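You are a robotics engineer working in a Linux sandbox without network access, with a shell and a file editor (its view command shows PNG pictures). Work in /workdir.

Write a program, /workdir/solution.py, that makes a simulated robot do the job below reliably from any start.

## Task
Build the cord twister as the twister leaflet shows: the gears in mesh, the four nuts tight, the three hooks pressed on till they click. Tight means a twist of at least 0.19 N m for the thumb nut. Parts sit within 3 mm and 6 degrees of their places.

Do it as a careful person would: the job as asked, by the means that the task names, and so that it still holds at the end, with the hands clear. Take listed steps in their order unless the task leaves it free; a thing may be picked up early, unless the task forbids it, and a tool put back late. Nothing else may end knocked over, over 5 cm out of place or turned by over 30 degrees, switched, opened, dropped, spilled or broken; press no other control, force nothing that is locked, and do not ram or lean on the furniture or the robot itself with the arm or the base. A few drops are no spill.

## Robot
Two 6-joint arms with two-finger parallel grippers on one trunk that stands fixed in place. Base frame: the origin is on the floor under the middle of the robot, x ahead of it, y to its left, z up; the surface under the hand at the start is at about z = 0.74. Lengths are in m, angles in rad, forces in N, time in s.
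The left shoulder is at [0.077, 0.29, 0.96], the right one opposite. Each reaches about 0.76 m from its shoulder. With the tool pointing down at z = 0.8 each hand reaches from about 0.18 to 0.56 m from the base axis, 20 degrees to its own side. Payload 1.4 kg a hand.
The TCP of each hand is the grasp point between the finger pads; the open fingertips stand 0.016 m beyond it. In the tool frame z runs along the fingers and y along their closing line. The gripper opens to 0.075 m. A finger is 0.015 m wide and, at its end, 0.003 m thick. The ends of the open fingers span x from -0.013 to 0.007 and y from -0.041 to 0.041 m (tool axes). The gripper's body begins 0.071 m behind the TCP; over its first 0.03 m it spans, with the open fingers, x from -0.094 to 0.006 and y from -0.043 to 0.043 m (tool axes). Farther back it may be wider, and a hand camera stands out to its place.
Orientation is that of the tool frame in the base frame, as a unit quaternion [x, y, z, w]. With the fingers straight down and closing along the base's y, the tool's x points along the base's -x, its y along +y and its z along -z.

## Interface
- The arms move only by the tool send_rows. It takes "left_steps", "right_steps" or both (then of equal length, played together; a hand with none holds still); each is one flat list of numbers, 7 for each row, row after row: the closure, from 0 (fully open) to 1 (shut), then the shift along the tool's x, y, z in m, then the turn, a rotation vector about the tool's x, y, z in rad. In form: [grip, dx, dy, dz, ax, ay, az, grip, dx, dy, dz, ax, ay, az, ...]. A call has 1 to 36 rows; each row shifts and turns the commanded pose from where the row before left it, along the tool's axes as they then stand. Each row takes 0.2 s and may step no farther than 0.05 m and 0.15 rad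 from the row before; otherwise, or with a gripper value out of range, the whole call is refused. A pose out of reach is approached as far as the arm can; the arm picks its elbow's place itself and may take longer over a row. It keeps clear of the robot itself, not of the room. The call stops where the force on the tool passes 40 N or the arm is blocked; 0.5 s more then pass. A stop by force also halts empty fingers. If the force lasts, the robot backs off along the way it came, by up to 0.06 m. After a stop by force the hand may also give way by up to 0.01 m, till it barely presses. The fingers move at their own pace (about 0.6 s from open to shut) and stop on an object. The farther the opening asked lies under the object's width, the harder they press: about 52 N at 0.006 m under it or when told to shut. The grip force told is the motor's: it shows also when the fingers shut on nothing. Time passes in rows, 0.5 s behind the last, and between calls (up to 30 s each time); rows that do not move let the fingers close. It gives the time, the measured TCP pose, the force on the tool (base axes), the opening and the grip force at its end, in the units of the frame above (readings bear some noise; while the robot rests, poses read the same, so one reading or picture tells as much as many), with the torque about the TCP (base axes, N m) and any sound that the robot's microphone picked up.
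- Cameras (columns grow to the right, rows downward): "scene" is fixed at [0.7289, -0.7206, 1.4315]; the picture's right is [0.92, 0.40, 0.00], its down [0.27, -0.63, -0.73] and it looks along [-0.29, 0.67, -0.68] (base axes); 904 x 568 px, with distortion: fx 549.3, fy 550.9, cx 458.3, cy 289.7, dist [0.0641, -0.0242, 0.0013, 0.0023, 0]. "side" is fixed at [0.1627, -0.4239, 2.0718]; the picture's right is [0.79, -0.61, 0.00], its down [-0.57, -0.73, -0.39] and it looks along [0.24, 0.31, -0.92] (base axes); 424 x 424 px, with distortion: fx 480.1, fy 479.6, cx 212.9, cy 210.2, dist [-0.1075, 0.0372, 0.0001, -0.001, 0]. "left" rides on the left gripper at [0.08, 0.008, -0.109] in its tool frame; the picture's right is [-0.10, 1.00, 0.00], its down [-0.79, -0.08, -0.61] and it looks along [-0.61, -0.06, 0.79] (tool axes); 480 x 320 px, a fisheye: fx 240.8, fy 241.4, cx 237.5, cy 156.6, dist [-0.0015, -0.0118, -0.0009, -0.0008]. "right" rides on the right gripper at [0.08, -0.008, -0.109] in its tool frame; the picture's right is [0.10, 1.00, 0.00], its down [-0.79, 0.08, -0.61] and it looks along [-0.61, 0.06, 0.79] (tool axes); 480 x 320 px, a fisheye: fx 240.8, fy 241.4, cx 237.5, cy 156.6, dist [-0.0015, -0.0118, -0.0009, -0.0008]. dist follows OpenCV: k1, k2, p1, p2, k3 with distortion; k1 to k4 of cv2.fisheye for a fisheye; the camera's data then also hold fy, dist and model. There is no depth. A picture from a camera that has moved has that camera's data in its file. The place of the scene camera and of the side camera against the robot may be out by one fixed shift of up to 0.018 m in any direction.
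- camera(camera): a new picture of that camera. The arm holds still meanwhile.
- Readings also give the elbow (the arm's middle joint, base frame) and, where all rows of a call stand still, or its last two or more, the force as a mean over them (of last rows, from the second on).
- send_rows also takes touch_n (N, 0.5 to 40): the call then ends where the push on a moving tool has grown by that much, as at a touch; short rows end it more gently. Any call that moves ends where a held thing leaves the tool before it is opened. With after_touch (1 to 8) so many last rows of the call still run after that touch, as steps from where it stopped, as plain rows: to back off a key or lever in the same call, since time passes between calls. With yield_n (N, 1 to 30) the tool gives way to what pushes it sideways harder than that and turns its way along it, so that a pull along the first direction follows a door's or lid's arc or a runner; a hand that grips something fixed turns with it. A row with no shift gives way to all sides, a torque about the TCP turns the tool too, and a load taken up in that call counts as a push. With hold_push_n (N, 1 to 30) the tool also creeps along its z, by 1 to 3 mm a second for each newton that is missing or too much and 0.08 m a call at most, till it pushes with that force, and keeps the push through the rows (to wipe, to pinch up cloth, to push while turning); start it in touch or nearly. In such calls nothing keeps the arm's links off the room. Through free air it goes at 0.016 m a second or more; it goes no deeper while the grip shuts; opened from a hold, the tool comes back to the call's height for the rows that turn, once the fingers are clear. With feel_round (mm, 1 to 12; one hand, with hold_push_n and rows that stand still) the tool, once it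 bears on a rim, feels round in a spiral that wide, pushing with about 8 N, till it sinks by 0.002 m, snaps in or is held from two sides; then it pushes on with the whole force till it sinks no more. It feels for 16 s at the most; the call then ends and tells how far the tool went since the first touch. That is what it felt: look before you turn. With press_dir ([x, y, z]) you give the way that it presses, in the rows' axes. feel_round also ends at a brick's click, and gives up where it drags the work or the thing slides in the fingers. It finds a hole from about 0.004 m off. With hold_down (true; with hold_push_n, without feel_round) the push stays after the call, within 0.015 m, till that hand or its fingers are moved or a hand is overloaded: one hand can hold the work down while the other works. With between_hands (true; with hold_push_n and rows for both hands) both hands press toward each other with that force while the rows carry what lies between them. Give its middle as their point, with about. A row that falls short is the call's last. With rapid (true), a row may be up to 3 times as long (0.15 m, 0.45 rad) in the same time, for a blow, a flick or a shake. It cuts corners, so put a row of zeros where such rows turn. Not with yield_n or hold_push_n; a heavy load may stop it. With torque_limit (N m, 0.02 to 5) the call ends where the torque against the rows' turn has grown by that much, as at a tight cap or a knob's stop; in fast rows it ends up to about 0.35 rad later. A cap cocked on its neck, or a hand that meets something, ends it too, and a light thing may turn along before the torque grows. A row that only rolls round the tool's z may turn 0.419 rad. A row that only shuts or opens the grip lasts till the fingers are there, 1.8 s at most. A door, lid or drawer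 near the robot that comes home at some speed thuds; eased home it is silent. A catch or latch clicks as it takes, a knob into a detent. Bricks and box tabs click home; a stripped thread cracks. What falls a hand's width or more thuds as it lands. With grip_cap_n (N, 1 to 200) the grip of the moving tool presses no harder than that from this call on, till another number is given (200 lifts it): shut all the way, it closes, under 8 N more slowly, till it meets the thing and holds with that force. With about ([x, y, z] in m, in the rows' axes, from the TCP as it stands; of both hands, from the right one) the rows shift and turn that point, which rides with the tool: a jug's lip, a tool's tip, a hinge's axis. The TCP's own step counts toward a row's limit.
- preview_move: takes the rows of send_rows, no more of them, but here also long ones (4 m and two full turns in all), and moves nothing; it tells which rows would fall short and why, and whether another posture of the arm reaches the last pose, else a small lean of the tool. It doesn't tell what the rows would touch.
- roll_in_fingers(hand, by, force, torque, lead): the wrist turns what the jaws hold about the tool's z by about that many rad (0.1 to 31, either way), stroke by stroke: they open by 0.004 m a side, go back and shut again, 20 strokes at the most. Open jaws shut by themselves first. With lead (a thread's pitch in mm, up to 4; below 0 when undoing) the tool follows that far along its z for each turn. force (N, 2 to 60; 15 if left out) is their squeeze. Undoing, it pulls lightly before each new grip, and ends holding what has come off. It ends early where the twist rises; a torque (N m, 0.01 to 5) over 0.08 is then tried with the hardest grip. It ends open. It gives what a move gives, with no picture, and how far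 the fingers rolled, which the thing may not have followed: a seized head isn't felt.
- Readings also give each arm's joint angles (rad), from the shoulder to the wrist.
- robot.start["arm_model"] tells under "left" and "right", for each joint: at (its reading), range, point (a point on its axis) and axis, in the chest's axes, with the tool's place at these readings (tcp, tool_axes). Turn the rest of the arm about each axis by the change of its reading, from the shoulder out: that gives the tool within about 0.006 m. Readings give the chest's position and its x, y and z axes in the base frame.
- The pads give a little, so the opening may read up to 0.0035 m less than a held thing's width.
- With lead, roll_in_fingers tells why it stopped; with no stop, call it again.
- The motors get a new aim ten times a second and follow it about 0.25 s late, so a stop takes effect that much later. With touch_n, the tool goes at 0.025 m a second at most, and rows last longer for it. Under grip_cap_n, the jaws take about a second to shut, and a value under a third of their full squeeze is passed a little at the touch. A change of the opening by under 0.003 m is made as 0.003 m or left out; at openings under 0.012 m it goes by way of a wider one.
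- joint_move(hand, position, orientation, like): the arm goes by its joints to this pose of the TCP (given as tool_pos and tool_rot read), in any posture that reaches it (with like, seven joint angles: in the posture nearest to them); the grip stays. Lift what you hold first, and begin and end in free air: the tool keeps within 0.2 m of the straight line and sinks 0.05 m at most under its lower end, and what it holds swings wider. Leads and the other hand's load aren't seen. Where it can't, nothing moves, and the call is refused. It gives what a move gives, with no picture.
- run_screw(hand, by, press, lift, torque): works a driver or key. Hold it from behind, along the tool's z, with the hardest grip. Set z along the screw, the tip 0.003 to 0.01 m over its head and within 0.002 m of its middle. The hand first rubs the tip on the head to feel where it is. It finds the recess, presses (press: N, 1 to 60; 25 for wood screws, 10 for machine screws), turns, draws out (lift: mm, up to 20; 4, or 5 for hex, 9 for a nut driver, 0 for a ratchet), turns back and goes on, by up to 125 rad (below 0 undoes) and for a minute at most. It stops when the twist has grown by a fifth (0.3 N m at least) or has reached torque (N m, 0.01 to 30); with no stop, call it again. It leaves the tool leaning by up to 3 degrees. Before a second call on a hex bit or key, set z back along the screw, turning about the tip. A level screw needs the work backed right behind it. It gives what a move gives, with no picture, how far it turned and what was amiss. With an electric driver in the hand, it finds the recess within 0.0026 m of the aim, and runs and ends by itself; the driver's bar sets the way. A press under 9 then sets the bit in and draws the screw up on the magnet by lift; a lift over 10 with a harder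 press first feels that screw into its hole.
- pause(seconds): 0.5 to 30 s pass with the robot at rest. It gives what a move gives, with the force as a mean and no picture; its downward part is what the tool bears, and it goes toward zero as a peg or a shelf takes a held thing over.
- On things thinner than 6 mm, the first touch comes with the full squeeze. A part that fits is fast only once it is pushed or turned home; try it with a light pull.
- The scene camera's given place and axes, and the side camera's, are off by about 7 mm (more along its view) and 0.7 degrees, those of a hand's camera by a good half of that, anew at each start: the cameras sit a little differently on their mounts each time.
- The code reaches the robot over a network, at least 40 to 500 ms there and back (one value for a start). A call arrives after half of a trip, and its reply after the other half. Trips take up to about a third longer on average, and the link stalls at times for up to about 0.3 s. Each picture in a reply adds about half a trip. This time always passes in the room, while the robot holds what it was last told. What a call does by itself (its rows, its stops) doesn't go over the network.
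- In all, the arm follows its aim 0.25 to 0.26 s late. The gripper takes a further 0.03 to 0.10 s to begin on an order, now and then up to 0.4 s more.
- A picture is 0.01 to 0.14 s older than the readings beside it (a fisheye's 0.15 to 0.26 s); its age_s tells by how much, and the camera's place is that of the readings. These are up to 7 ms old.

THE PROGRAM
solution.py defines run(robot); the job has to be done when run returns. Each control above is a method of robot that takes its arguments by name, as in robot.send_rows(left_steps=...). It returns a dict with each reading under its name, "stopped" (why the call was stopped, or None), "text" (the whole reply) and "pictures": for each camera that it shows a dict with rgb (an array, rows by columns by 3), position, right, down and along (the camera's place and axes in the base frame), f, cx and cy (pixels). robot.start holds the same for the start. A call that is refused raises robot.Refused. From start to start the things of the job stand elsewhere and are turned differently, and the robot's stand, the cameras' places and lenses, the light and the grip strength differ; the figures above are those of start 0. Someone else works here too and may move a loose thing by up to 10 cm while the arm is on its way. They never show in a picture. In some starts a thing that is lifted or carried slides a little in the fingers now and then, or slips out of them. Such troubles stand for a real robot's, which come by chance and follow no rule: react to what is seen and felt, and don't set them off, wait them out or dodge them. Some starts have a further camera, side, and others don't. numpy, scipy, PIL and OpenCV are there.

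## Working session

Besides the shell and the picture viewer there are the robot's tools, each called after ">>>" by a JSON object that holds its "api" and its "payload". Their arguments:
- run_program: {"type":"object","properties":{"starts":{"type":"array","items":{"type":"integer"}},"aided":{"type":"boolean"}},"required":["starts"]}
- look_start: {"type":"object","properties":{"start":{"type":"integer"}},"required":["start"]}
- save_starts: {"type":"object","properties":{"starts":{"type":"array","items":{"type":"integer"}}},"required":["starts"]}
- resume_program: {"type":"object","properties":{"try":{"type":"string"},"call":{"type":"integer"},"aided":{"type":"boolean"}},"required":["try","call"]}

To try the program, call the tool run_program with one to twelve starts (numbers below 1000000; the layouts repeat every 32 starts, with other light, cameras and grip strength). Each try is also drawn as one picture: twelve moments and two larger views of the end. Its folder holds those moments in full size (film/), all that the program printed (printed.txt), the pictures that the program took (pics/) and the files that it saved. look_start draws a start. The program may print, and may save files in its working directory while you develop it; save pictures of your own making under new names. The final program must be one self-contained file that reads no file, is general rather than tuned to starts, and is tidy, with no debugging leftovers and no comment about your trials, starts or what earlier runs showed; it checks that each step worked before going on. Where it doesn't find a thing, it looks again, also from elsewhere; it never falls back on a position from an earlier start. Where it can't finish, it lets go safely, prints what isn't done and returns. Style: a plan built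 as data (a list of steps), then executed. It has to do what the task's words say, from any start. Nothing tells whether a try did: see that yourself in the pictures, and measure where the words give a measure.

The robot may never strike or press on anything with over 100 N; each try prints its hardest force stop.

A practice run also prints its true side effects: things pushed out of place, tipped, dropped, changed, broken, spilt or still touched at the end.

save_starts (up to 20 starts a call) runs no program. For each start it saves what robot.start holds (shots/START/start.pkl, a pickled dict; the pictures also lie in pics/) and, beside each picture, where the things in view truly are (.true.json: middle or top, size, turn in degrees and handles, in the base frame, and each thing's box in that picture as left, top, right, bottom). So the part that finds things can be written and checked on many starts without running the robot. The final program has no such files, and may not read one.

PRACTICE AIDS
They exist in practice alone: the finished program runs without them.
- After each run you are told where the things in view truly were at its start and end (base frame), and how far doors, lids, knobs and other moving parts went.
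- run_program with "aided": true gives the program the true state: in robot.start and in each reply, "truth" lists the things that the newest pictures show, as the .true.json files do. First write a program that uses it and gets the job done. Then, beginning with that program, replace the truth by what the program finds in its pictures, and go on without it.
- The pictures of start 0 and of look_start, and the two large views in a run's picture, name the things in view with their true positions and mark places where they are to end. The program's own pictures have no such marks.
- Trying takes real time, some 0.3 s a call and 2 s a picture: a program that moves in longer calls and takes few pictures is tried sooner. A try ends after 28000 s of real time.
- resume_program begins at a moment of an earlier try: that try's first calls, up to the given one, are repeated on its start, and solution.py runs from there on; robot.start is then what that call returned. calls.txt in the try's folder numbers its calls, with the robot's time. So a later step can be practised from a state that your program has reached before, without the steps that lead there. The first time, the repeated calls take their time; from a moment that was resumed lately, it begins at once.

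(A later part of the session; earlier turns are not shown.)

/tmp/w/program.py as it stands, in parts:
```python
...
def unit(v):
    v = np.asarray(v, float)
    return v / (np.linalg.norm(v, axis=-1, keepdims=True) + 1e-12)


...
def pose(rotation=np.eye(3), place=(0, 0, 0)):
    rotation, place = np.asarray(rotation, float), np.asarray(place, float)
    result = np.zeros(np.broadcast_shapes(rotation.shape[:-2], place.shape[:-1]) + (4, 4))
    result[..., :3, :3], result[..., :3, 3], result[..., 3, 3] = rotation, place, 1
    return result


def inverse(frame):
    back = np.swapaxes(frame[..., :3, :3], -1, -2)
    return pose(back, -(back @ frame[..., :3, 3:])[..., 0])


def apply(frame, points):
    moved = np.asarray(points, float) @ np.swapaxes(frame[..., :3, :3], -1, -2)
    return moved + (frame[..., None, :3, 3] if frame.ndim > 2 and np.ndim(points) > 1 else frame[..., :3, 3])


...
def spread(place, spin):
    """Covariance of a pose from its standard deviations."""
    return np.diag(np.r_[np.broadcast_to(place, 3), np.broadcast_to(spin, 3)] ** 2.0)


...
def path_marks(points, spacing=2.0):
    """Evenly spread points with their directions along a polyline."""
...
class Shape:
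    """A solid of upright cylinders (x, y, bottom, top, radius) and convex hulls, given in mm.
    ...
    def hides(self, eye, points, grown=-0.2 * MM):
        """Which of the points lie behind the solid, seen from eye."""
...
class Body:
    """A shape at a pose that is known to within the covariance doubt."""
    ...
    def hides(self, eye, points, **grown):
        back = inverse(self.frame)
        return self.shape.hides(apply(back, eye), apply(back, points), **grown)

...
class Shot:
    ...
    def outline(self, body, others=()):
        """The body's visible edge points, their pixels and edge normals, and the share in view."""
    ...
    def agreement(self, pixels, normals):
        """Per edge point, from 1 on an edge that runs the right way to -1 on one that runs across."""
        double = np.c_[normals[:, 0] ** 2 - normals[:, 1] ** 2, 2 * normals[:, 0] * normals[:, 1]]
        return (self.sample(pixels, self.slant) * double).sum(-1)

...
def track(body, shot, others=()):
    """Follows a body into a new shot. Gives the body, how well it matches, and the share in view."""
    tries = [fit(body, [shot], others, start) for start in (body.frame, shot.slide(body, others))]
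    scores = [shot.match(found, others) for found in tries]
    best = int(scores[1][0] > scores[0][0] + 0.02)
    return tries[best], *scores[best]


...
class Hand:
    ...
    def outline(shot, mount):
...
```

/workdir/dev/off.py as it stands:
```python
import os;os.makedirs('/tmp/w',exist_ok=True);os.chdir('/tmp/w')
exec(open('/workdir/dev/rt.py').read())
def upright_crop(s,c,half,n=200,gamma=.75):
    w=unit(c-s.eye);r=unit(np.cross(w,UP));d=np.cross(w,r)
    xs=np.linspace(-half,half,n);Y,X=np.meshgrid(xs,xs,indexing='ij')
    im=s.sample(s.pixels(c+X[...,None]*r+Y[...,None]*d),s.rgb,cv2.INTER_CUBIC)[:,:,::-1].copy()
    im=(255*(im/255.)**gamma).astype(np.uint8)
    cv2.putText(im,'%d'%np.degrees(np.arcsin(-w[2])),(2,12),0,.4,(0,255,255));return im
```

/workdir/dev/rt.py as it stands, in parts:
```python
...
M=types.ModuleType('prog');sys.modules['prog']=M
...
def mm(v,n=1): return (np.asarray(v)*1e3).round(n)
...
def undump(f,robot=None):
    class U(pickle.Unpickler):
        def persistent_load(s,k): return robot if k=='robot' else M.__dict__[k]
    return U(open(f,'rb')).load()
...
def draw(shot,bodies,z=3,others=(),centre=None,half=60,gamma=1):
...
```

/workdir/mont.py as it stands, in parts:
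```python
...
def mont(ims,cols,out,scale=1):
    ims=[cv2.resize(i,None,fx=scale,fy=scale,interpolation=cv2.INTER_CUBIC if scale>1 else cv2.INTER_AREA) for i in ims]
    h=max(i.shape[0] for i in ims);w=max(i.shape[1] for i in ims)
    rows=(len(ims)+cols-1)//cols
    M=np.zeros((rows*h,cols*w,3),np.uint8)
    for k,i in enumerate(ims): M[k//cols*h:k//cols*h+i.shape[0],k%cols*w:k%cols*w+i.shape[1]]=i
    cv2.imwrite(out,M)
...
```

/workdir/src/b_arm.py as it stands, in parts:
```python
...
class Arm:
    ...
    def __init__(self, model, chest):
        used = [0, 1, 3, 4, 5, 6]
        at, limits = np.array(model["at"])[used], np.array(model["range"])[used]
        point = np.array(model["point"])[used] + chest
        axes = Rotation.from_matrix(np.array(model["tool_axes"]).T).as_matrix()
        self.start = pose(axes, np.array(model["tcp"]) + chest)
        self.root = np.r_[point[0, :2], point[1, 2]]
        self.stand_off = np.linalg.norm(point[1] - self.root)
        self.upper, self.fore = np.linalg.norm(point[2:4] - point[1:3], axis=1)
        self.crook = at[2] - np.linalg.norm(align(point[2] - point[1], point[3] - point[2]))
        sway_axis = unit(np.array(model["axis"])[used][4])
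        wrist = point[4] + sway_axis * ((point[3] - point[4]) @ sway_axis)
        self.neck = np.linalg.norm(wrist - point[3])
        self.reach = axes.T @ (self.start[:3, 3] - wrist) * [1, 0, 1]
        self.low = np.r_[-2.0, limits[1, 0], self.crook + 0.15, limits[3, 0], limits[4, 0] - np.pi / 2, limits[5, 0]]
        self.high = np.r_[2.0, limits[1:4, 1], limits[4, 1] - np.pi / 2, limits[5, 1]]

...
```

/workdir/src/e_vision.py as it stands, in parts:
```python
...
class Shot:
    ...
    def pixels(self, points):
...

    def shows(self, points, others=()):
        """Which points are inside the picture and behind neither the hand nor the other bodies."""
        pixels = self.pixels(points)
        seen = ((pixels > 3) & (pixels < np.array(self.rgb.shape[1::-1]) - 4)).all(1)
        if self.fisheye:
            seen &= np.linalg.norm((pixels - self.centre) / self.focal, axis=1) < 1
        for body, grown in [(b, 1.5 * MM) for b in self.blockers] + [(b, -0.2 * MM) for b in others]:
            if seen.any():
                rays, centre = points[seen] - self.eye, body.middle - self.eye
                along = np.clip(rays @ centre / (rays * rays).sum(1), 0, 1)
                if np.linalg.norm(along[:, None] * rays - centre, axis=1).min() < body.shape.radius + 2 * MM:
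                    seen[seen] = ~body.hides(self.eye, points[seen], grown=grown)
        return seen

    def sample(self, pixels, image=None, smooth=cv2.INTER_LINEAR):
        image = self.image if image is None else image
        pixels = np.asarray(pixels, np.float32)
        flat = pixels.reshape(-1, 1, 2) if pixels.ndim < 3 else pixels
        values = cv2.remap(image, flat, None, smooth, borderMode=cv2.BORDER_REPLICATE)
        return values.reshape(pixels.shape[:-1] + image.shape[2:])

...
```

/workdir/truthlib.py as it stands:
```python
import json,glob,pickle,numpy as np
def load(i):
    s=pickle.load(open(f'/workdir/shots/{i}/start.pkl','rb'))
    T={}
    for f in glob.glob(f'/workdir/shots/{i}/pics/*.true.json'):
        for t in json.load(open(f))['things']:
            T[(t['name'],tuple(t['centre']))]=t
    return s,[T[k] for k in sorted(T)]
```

>>> {"api": "run_program", "payload": {"starts": [26], "aided": true}}

```text
start 26: the program ran to its end; ended at 48 s after 31 calls; force stops 0; side effects: none; picture: runs/027_start26/film.png
truly, at the start (base frame, m): drive gear middle [0.423, 0.074, 0.775], turned -144.0 degrees; small gear middle [0.615, 0.29, 0.8], turned -90.0 degrees; small gear middle [0.555, 0.29, 0.8], turned -90.0 degrees; small gear middle [0.495, 0.29, 0.8], turned -90.0 degrees; spacer middle [0.588, 0.005, 0.766], turned 126.0 degrees; spacer middle [0.461, 0.143, 0.766], turned -163.0 degrees; spacer middle [0.537, -0.183, 0.766], turned 91.0 degrees; spacer middle [0.441, -0.089, 0.766], turned -87.0 degrees; gear cover middle [0.672, -0.107, 0.775], turned -90.0 degrees; thumb nut middle [0.452, 0.005, 0.755], turned 86.0 degrees; thumb nut middle [0.488, -0.043, 0.755], turned -19.0 degrees;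 thumb nut middle [0.483, -0.261, 0.747], turned 107.0 degrees; thumb nut middle [0.607, -0.192, 0.755], turned 108.0 degrees; strand hook middle [0.436, 0.277, 0.756], turned 106.0 degrees; strand hook middle [0.582, 0.251, 0.757], turned 145.0 degrees; strand hook middle [0.457, 0.221, 0.756], turned -152.0 degrees
truly, at the end (base frame, m): drive gear middle [0.423, 0.074, 0.775], turned -144.0 degrees; small gear middle [0.615, 0.29, 0.8], turned -90.0 degrees; small gear middle [0.555, 0.29, 0.8], turned -90.0 degrees; small gear middle [0.495, 0.29, 0.8], turned -90.0 degrees; spacer middle [0.588, 0.005, 0.766], turned 126.0 degrees; spacer middle [0.461, 0.143, 0.766], turned -163.0 degrees; spacer middle [0.537, -0.183, 0.766], turned 91.0 degrees; spacer middle [0.441, -0.089, 0.766], turned -87.0 degrees; gear cover middle [0.672, -0.107, 0.775], turned -90.0 degrees; thumb nut middle [0.452, 0.005, 0.755], turned 86.0 degrees; thumb nut middle [0.488, -0.043, 0.755], turned -19.0 degrees; thumb nut middle [0.483, -0.261, 0.747], turned 107.0 degrees; thumb nut middle [0.607, -0.192, 0.755], turned 108.0 degrees; strand hook middle [0.436, 0.277, 0.756], turned 106.0 degrees; strand hook middle [0.582, 0.251, 0.757], turned 145.0 degrees; strand hook middle [0.457, 0.221, 0.756], turned -152.0 degrees
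```

```bash
cd /workdir && cat runs/027_start26/o.txt
```

```text
12 60 x 480.0 q 59.2 59.2 [ 1.1 -0.8  0.8]mm [-0.4  0.1 -0.3]deg None
12 40 x 522.0 q 38.6 38.6 [ 1.4 -1.1  1.7]mm [-0.4  0.1 -0.3]deg None
12 30 x 537.0 q 29.3 29.5 [ 1.2 -0.8  1.9]mm [-0.  -0.3 -0. ]deg None
12 22 x 546.0 q 21.3 21.1 [ 1.7 -1.1  1.2]mm [ 0.  -0.3  0. ]deg None
12 16 x 551.0 q 15.2 15.0 [ 1.4 -0.3  1.4]mm [ 0.  -0.3  0. ]deg None
12 10 x 555.0 q 9.6 8.6 [ 6.7 -0.8  1.3]mm [ 0.  -1.6  0. ]deg None
12 22 x 546.0 q 21.1 21.2 [-1.2  0.2 -1.2]mm [-0.   0.6  0.1]deg None
12 40 x 522.0 q 39.8 39.6 [-0.4 -0.1  0. ]mm [-0.   0.3  0.1]deg None
12 16 x 551.0 q 17.4 17.0 [-0.5  0.6  1.4]mm [-0.  -0.2  0.1]deg None
12 60 x 480.0 q 59.5 59.6 [0.1 0.3 0. ]mm [-0.   0.2  0.1]deg None
45 60 x 652.0 q 59.6 59.6 [-0.   0.2  0.3]mm [-0.1  0.2 -0. ]deg None
45 40 x 691.0 q 39.1 39.0 [ 2.  -0.3  1.8]mm [-0.  -0.2  0.1]deg None
45 30 x 705.0 q 29.2 29.4 [1.3 0.1 2.5]mm [-0.  -0.3  0.1]deg None
45 22 x 714.0 q 21.1 21.1 [ 1.  -0.5  1.6]mm [-0.  -0.2  0.1]deg None
45 16 x 718.0 q 14.3 14.6 [ 1.1 -0.2  1.6]mm [-0.  -0.2  0.1]deg None
45 10 x 721.0 q 8.3 9.5 [1.9 0.  2.3]mm [-0.1 -0.5 -0. ]deg None
45 22 x 714.0 q 20.7 21.0 [-0.9 -0.1 -1.8]mm [0.  0.5 0. ]deg None
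45 40 x 691.0 q 39.5 39.3 [ 0.5  0.2 -1. ]mm [-0.   0.2  0.1]deg None
45 16 x 718.0 q 15.1 15.4 [ 1.1 -0.2  1.4]mm [-0.1 -0.3  0.1]deg None
45 60 x 652.0 q 59.8 59.7 [-0.6 -0.2 -0.2]mm [-0.1  0.3 -0. ]deg None
35 60 x 655.0 q 59.8 59.7 [-0.   0.4 -1.8]mm [-0.2  0.2  0.2]deg None
35 40 x 694.0 q 39.9 40.0 [1.1 0.5 1.4]mm [-0.2 -0.3  0.2]deg None
35 30 x 708.0 q 30.0 30.1 [0.9 0.2 1.8]mm [-0.2 -0.3  0.2]deg None
35 22 x 717.0 q 21.8 22.2 [0.8 0.2 1.3]mm [-0.2 -0.3  0.2]deg None
35 16 x 721.0 q 16.2 16.3 [ 0.7 -0.2  1.7]mm [-0.2 -0.3  0.2]deg None
35 10 x 724.0 q 12.0 11.3 [ 0.5 -0.2  1.2]mm [-0.2 -0.4  0.3]deg None
35 22 x 717.0 q 21.9 22.5 [-1.   0.2 -2.3]mm [-0.1  0.2  0.2]deg None
35 40 x 694.0 q 39.9 39.8 [ 0.2  0.5 -1.2]mm [-0.1  0.1  0.1]deg None
35 16 x 721.0 q 15.6 15.9 [1.7 0.3 1.4]mm [-0.2 -0.5  0.2]deg None
35 60 x 655.0 q 59.6 59.7 [ 0.1  1.1 -1.9]mm [-0.   0.3 -0.1]deg None
```

```bash
cd /workdir && sed -i 's/self.crook + 0.15/self.crook + 0.28/' src/b_arm.py && cat > src/j_find.py <<'E'

# ---------------------------------------------------------------- finding parts

CELL = 2 * MM


def tones(rgb):
    """Brightness (as a logarithm), yellowness and redness of colours."""
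    red, green, blue = np.moveaxis(rgb, -1, 0)
    total = red + green + blue + 25
    return np.stack([np.log(total), (green - blue) / total, (red - green) / total], -1)


def blurred(image, sigma):
    return cv2.GaussianBlur(np.asarray(image, np.float32), (0, 0), sigma / CELL)


def bench_level(base, points):
    """The height of the mat or the table under the points."""
    local = apply(inverse(base.frame), points)[..., :2]
    return np.where(((local > MAT.low[:2]) & (local < MAT.high[:2])).all(-1), MAT_LEVEL, TABLE_LEVEL)


class Chart:
    """The bench as seen from above, merged from several shots, at a height over it.

    Its layers tell how much detail, darkness, yellow and red each cell has beyond its surroundings.
    """

    def __init__(self, base, shots, low, high, screens, height=7 * MM):
        x, y = np.meshgrid(*[np.arange(a, b, CELL) for a, b in zip(low, high)], indexing="ij")
        self.points = apply(base.frame, np.dstack([x, y, 0 * x]).reshape(-1, 3)).reshape(x.shape + (3,))
        self.points[..., 2] = bench_level(base, self.points) + height
        coarse = self.points[1::3, 1::3]
        total, self.weight = np.zeros(x.shape + (4,)), np.zeros(x.shape)
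        for shot in shots:
            seen = shot.shows(coarse.reshape(-1, 3), screens, grown=3 * MM).reshape(coarse.shape[:2])
            seen = cv2.resize(np.float32(seen), x.shape[::-1]) > 0.5
            if seen.any():
                rays = self.points - shot.eye
                weight = seen * np.clip(blurred(seen, 4 * MM) * 2.5 - 1.2, 0, 1) * rays[..., 2] ** 2 / (rays * rays).sum(-1) ** 2.5
                total += weight[..., None] * self.layers(tones(shot.sample(shot.pixels(self.points))), seen)
                self.weight += weight
        self.detail, self.dark, self.yellow, self.red = np.moveaxis(total / (self.weight[..., None] + 3), -1, 0)

    @staticmethod
    def layers(tone, seen):
        def mean(values, sigma):
            return blurred(values * seen[..., None], sigma) / (blurred(seen, sigma)[..., None] + 0.02)

        contrast = mean(tone, 3 * MM) - mean(tone, 30 * MM)
        across, down = np.gradient(tone[..., 0])
        xx, xy, yy = np.moveaxis(mean(np.dstack([across * across, across * down, down * down]), 5 * MM), -1, 0)
        detail = np.sqrt(np.maximum((xx + yy) / 2 - np.hypot((xx - yy) / 2, xy), 0))
        return np.dstack([detail, -contrast[..., 0], contrast[..., 1], contrast[..., 2]])

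    def peaks(self, layer, least, apart):
        """The cells where the layer is highest within the distance apart, strongest first."""
        layer = blurred(layer, 2 * MM)
        top = cv2.dilate(layer, cv2.getStructuringElement(cv2.MORPH_ELLIPSE, (2 * int(apart / CELL) + 1,) * 2))
        return sorted(map(tuple, np.argwhere((layer >= top) & (layer > least))), key=lambda cell: -layer[cell])
E
python3 - <<'E'
s=open('/workdir/src/e_vision.py').read()
s=s.replace("def shows(self, points, others=()):","def shows(self, points, others=(), grown=-0.2 * MM):")
s=s.replace("for body, grown in [(b, 1.5 * MM) for b in self.blockers] + [(b, -0.2 * MM) for b in others]:","for body, margin in [(b, 1.5 * MM) for b in self.blockers] + [(b, grown) for b in others]:")
s=s.replace('''                if np.linalg.norm(along[:, None] * rays - centre, axis=1).min() < body.shape.radius + 2 * MM:
                    seen[seen] = ~body.hides(self.eye, points[seen], grown=grown)''','''                near = np.linalg.norm(along[:, None] * rays - centre, axis=1) < body.shape.radius + 2 * abs(margin)
                if near.any():
                    near = np.flatnonzero(seen)[near]
                    seen[near] = ~body.hides(self.eye, points[near], grown=margin)''')
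open('/workdir/src/e_vision.py','w').write(s)
E
cat > dev/d0.py <<'E'
exec(open('/workdir/dev/off.py').read())
import truthlib
M.BLOB=Shape([(0,0,-10,32,22)]);M.BIG=Shape([(0,0,-45,45,42)])
def load(i):
    cell=undump(sorted(glob.glob(f'/workdir/runs/0[23]*_start{i}/cp_cal.pkl'))[-1]);cell.T=truthlib.load(i)[1];return cell
E
cat > dev/t28.py <<'E'
exec(open('/workdir/dev/d0.py').read())
ims=[]
for i in map(int,sys.argv[1:]):
    cell=load(i);t0=time.time();B=cell.base
    screens=[cell.fixtures[k] for k in(1,4,5,6,7)]+[Body(p.shape.bulk,p.frame) for p in cell.parts[:4]]
    C=Chart(B,cell.survey,(-.25,-.44),(.22,.44),screens);print(i,time.time()-t0)
    im=np.dstack([C.detail*8,C.yellow*4,C.dark*1.]).clip(0,1)*255;im[C.weight<3]=(40,40,40);ims.append(np.uint8(im[::-1,::-1]))
    o=[];left=[t for t in cell.T if t['name'] not in('gear cover','small gear')]
    for c in C.peaks(C.detail,.025,.022)[:24]:
        p=C.points[c];t=min(cell.T,key=lambda t:np.linalg.norm(p[:2]-t['centre'][:2]));d=np.linalg.norm(p[:2]-t['centre'][:2])
        w=np.s_[max(c[0]-4,0):c[0]+5,max(c[1]-4,0):c[1]+5]
        o.append((f"{t['name'][-4:]}{d*1e3:.0f}" if d<.03 else f'--{mm(apply(inverse(B.frame),p)[:2],0).astype(int).tolist()}')+f' {C.detail[c]*100:.0f},{C.dark[w].max()*100:.0f},{C.yellow[w].max()*100:.0f},{C.red[w].max()*100:.0f}')
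        if d<.03 and t in left: left.remove(t)
    print(' | '.join(o),'MISSED',[(t['name'],t['centre']) for t in left])
mont(ims,3,'/workdir/v/a.png')
E
python3 dev/t28.py 2 8 21 29 6 24
```

```text
2 1.0830533504486084
acer12 28,143,1,1 | acer4 21,109,2,2 | hook23 20,32,2,2 | acer3 19,120,1,1 | gear25 18,39,1,20 |  nut5 17,8,17,7 | gear13 16,63,2,27 | acer10 15,115,-0,-0 |  nut2 15,29,20,12 | --[-164, 208] 14,66,2,6 | hook9 14,51,3,3 |  nut2 12,25,19,12 |  nut12 10,61,20,12 | hook11 9,26,2,2 | --[-250, 92] 8,89,3,2 | --[-250, 290] 8,46,4,3 | gear25 8,71,4,7 | --[208, -422] 8,56,1,8 | gear24 8,38,3,7 | --[86, 196] 7,80,4,6 | --[-178, 158] 6,28,1,0 | --[-204, 330] 6,26,-0,0 | --[-250, -32] 6,53,4,3 | --[172, -324] 6,31,1,7 MISSED []
8 1.0453171730041504
hook25 25,80,2,4 | acer5 22,130,1,0 |  nut4 19,49,22,14 |  nut1 18,44,19,11 | acer18 18,107,0,0 | acer20 18,80,1,2 | acer11 18,91,1,2 |  nut8 16,101,18,13 |  nut3 16,39,20,13 | acer12 15,120,1,0 | hook12 13,47,2,2 | --[-170, 198] 13,106,4,5 | --[168, 36] 12,36,2,1 | hook17 11,40,2,2 | gear19 10,56,2,26 | --[184, 76] 9,20,2,1 | --[-250, -342] 9,71,4,5 | gear20 8,28,1,16 | --[168, 176] 9,20,3,2 | --[180, 206] 8,11,3,1 | --[166, -64] 8,25,5,3 | --[168, -118] 8,17,7,4 | --[160, -326] 7,32,0,5 | --[-246, -132] 6,75,1,2 MISSED []
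21 1.0162878036499023
acer10 20,113,1,1 |  nut11 21,42,21,11 | acer20 16,68,-1,3 |  nut14 15,51,20,11 | acer16 15,116,1,0 | acer28 14,71,2,2 | hook8 13,43,3,3 |  nut11 12,59,20,11 | acer14 11,60,4,1 | hook23 10,31,2,2 | hook10 10,7,2,1 | --[-164, 200] 9,100,4,6 |  nut22 8,48,21,10 | --[-80, 204] 9,71,3,6 | gear27 8,44,3,17 | acer29 8,42,2,1 | gear24 8,24,1,17 | --[-250, -342] 7,60,4,4 | --[-250, 294] 7,65,5,4 | --[-240, -136] 7,50,2,1 | gear11 6,23,2,20 | --[84, 196] 7,91,4,6 | --[-178, -310] 6,19,0,-0 | --[-250, 262] 5,85,1,2 MISSED []
29 1.0629384517669678
acer3 24,130,1,1 | acer10 19,106,1,1 |  nut6 20,33,20,11 |  nut7 19,54,22,13 | acer10 17,128,0,0 |  nut7 16,50,22,13 | acer22 16,62,-0,0 |  nut6 15,35,19,10 | --[164, 90] 14,38,4,1 | acer16 14,67,-0,1 | gear9 11,59,2,31 | hook14 11,23,2,3 | hook11 11,13,3,5 | gear25 10,63,2,34 | gear27 10,59,2,3 | --[166, -68] 9,24,6,3 | --[168, -12] 8,15,5,2 | --[-250, -110] 7,67,1,1 | --[-250, -54] 7,55,1,1 | hook9 7,20,1,-0 | --[218, 272] 6,2,1,1 | --[124, 322] 7,17,0,0 | --[168, -320] 6,44,0,5 | --[152, 310] 6,25,1,1 MISSED []
6 1.0003793239593506
acer8 19,121,1,1 | hook20 17,41,2,3 | acer10 16,130,2,1 | acer11 16,118,-0,0 | gear25 15,32,1,17 |  nut6 15,28,21,11 | acer5 14,117,1,0 |  nut8 13,55,16,11 | hook4 13,16,3,5 | hook22 12,35,2,3 |  nut13 12,73,21,15 |  nut15 12,74,18,11 | --[-168, 200] 11,106,4,6 | --[-250, 292] 8,64,5,5 | --[-204, 330] 7,33,0,0 | --[162, 212] 7,43,3,3 | --[184, 128] 7,4,1,1 | --[84, 198] 7,85,4,6 | --[186, 156] 7,0,1,0 | --[126, 326] 6,29,1,1 | --[-250, 98] 6,60,4,3 | --[170, -320] 6,48,0,5 | --[-250, -106] 5,50,2,3 | --[90, 168] 6,61,3,1 MISSED []
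24 1.0224061012268066
acer11 20,113,1,1 | acer9 20,124,0,0 | acer20 20,101,-0,0 | acer5 19,127,2,1 |  nut7 19,41,23,13 |  nut6 18,88,19,11 |  nut9 17,24,20,8 | hook4 15,43,1,1 | gear20 13,53,2,27 | gear17 12,44,1,23 |  nut12 12,60,20,11 | hook12 12,28,2,3 | gear24 11,123,4,6 | --[186, 54] 11,4,1,1 | hook21 10,37,2,1 | --[182, 194] 9,2,2,1 | --[-204, 328] 6,32,0,0 | --[166, 280] 6,36,2,1 | --[160, -324] 6,38,1,4 | --[-240, 72] 6,41,5,5 | --[-250, 274] 5,84,2,2 | --[122, 326] 5,24,1,1 | --[-250, 302] 5,58,5,5 | --[-98, 324] 4,39,2,2 MISSED []
```

View /workdir/v/a.png

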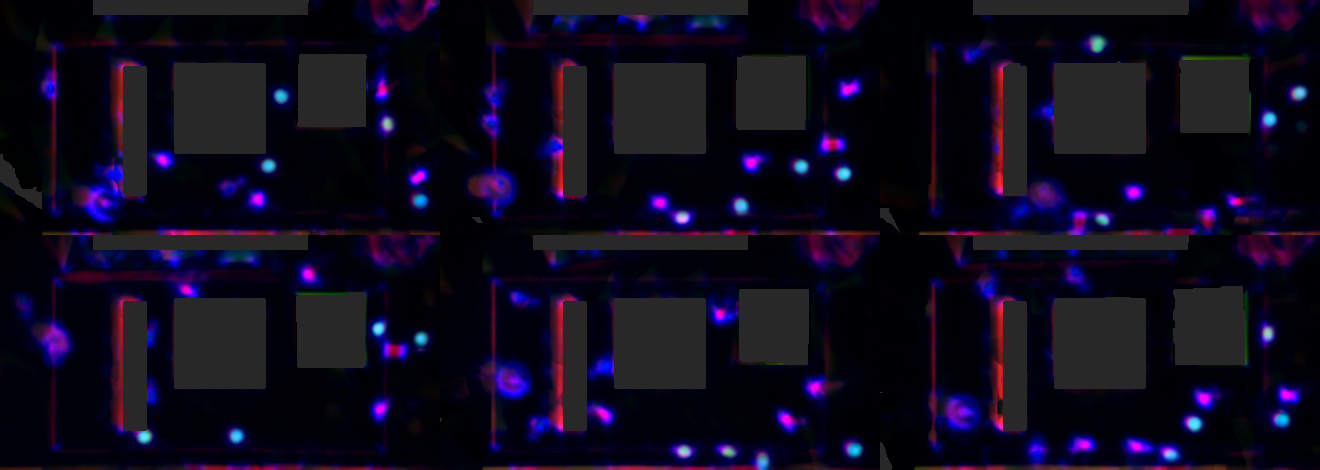

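```bash
cd /workdir && cat > dev/t29.py <<'E'
exec(open('/workdir/dev/d0.py').read())
ims=[]
def boxshape(lo,hi):
    c=box(lo,hi);m=[path_marks([a,b],4) for a in c for b in c if (a!=b).sum()==1 and (a<=b).all()];return Shape(hulls=[c],marks=m)
R=boxshape((-170,153,-30),(82,191,9));Mt=boxshape((-205,-322,-38),(125,320,-30));S=boxshape((-88,-88,-30),(88,88,-13))
L=Shape(hulls=[[(x, y, z) for y in (-175, 252) for x, z in ((188, -36), (346, 240), (400, -36))]],marks=[path_marks([(346,-175,240),(188,-175,-36),(188,252,-36),(346,252,240)],4)])
for i in (2,8,21,29,6,24):
    cell=load(i);B=cell.base.frame;o=[]
    for t,ss in cell.close:
        if t['tilt']<3 and t['name'] in('thumb nut','spacer') and len(ss)==2:
            k=KINDS_BY[t['name']];c=np.array(t['centre']);P=[]
            for s in ss:
                b,sc,_=track(Body(k.shape,pose(place=c-k.shape.middle),spread([.008,.008,1e-4],.01)),s);P.append((b.middle,sc))
            if min(p[1] for p in P)<.4: continue
            A=sum(np.eye(3)-np.outer(unit(p-s.eye),unit(p-s.eye)) for (p,_),s in zip(P,ss));b=sum((np.eye(3)-np.outer(unit(p-s.eye),unit(p-s.eye)))@p for (p,_),s in zip(P,ss))
            o.append(f"{ss[0].hand.side[0]}{ss[1].hand.side[0]}({c[0]:.2f},{c[1]:.2f}){mm(np.linalg.solve(A,b)-c,0).astype(int).tolist()}".replace(' ',''))
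    print(i,' '.join(o))
    s=cell.survey[-8 if i in(2,21,6) else -7];ims.append(draw(s,[Body(x,B) for x in(R,Mt,L,S)],1,gamma=.7))
mont(ims,3,'/workdir/v/a.png')
E
python3 dev/t29.py
```

```text
2 ll(0.44,0.28)[-5,0,-2]
8 rr(0.58,-0.26)[2,-2,-3] rr(0.41,-0.25)[1,-3,-3] rr(0.43,-0.17)[1,-2,0] rr(0.43,-0.07)[2,-2,-2] rr(0.35,-0.05)[1,-1,1] rr(0.35,0.11)[4,0,2]
21 rr(0.62,-0.28)[10,3,-2] rr(0.57,-0.22)[9,3,-2] rr(0.41,-0.16)[9,3,-3] rl(0.42,0.05)[6,3,1] ll(0.71,0.12)[6,7,7]
29 rr(0.51,-0.34)[4,-4,-3] rr(0.36,-0.26)[5,-4,-3] rr(0.52,-0.25)[6,-4,-5] rr(0.63,-0.11)[6,-4,-2] rr(0.31,0.03)[5,0,0] ll(0.60,0.13)[9,0,2] ll(0.31,0.21)[5,0,0]
6 rr(0.46,-0.19)[-5,0,-4] rr(0.39,-0.14)[-5,2,-1] lr(0.60,-0.01)[-2,1,3] ll(0.40,0.23)[-4,2,-3]
24 rr(0.49,-0.31)[-5,-7,0] rr(0.45,-0.30)[-5,-5,-3] rr(0.48,-0.14)[-3,-5,-1] rr(0.43,-0.12)[-2,-4,-1] ll(0.39,-0.01)[-1,-4,3] ll(0.39,0.09)[0,-5,0]
```

View /workdir/v/a.png

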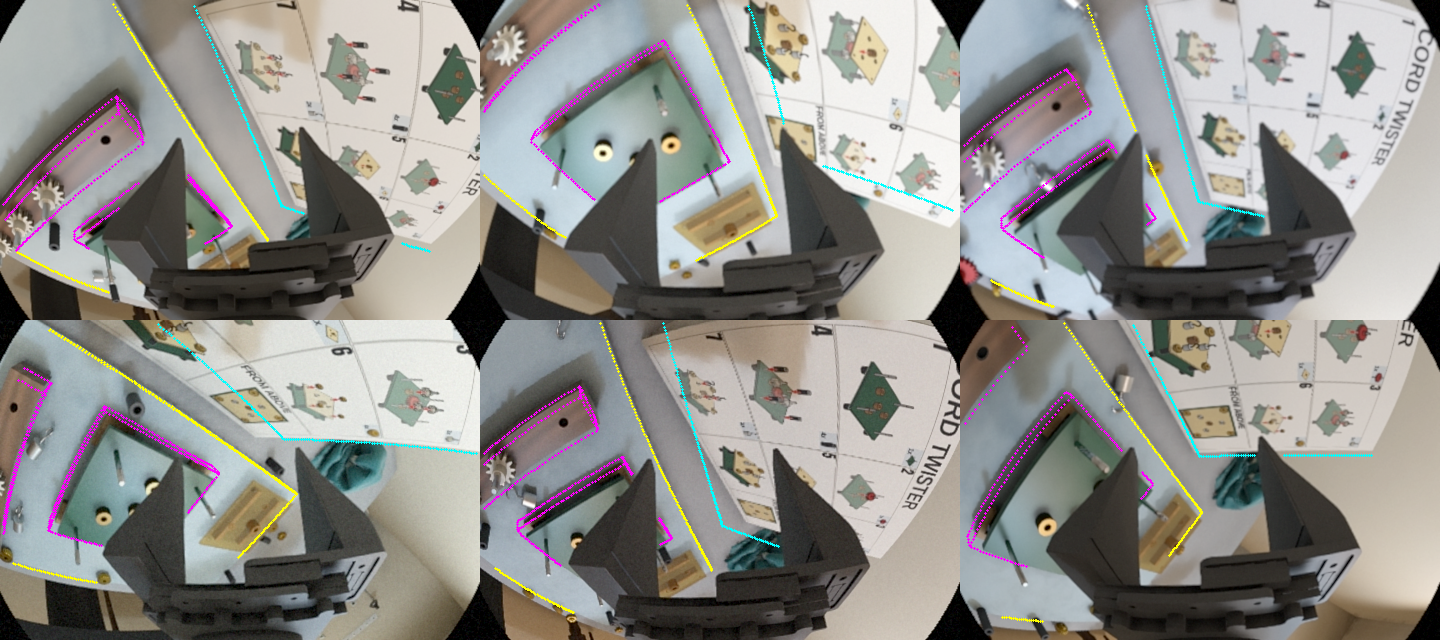

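```bash
cd /workdir && cat > dev/t30.py <<'E'
exec(open('/workdir/dev/d0.py').read())
acc={}
for i in (2,8,21,29,6,24):
    cell=load(i)
    for s in cell.survey[8:]+[s for _,ss in cell.close for s in ss]:
        b,sc,sh=track(Body(BASE,cell.base.frame,spread(.002,.006)),s)
        if sc<.4 or sh<.5: continue
        B=b.frame
        for name,vals,f in(('ynear',range(140,165),lambda v:[(-160,v,7.7),(70,v,7.7)]),('yfar',range(182,207),lambda v:[(-160,v,7.7),(70,v,7.7)]),('yfoot',range(140,165),lambda v:[(-160,v,-30),(70,v,-30)]),('xnear',range(-190,-160),lambda v:[(v,158,7.7),(v,188,7.7)]),('xfar',range(70,100),lambda v:[(v,158,7.7),(v,188,7.7)]),('matx',range(115,135),lambda v:[(v,-140,-30),(v,140,-30)]),('matn',range(-215,-195),lambda v:[(v,-140,-30),(v,140,-30)]),('stopx',range(80,96),lambda v:[(-v,60,-13),(-v,84,-13)])):
            for v in vals:
                _,px,n,_=s.outline(Body(Shape(hulls=[box((0,0,-200),(1,1,-199))],marks=[path_marks(f(v),4)]),B))
                if len(px)>4: acc.setdefault(name,{}).setdefault(v,[]).append(s.agreement(px,n).mean())
for n,d in acc.items(): print(n,' '.join(f'{v}:{np.mean(a)*100:.0f}' for v,a in d.items() if v%2==0))
E
python3 dev/t30.py 2>&1 | grep -v Warn
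```

```text
ynear 140:15 142:16 144:18 146:21 148:26 150:32 152:42 154:59 156:59 158:35 160:26 162:20 164:17
yfar 182:20 184:19 186:20 188:25 190:30 192:37 194:50 196:56 198:41 200:32 202:25 204:19 206:15
yfoot 140:13 142:14 144:15 146:15 148:19 150:28 152:43 154:60 156:65 158:53 160:43 162:32 164:25
xfar 70:-4 72:-2 74:1 76:9 78:24 80:52 82:77 84:85 86:78 88:56 90:37 92:29 94:24 96:20 98:17
matx 116:11 118:12 120:22 122:43 124:56 126:53 128:31 130:17 132:10 134:8
matn -214:7 -212:14 -210:18 -208:24 -206:57 -204:67 -202:33 -200:12 -198:4 -196:2
stopx 80:23 82:23 84:28 86:26 88:22 90:17 92:13 94:8
xnear -190:9 -188:6 -186:7 -184:10 -182:21 -172:55 -170:69 -168:45 -166:10 -164:5 -162:-1 -180:21 -178:18 -176:15 -174:28
```

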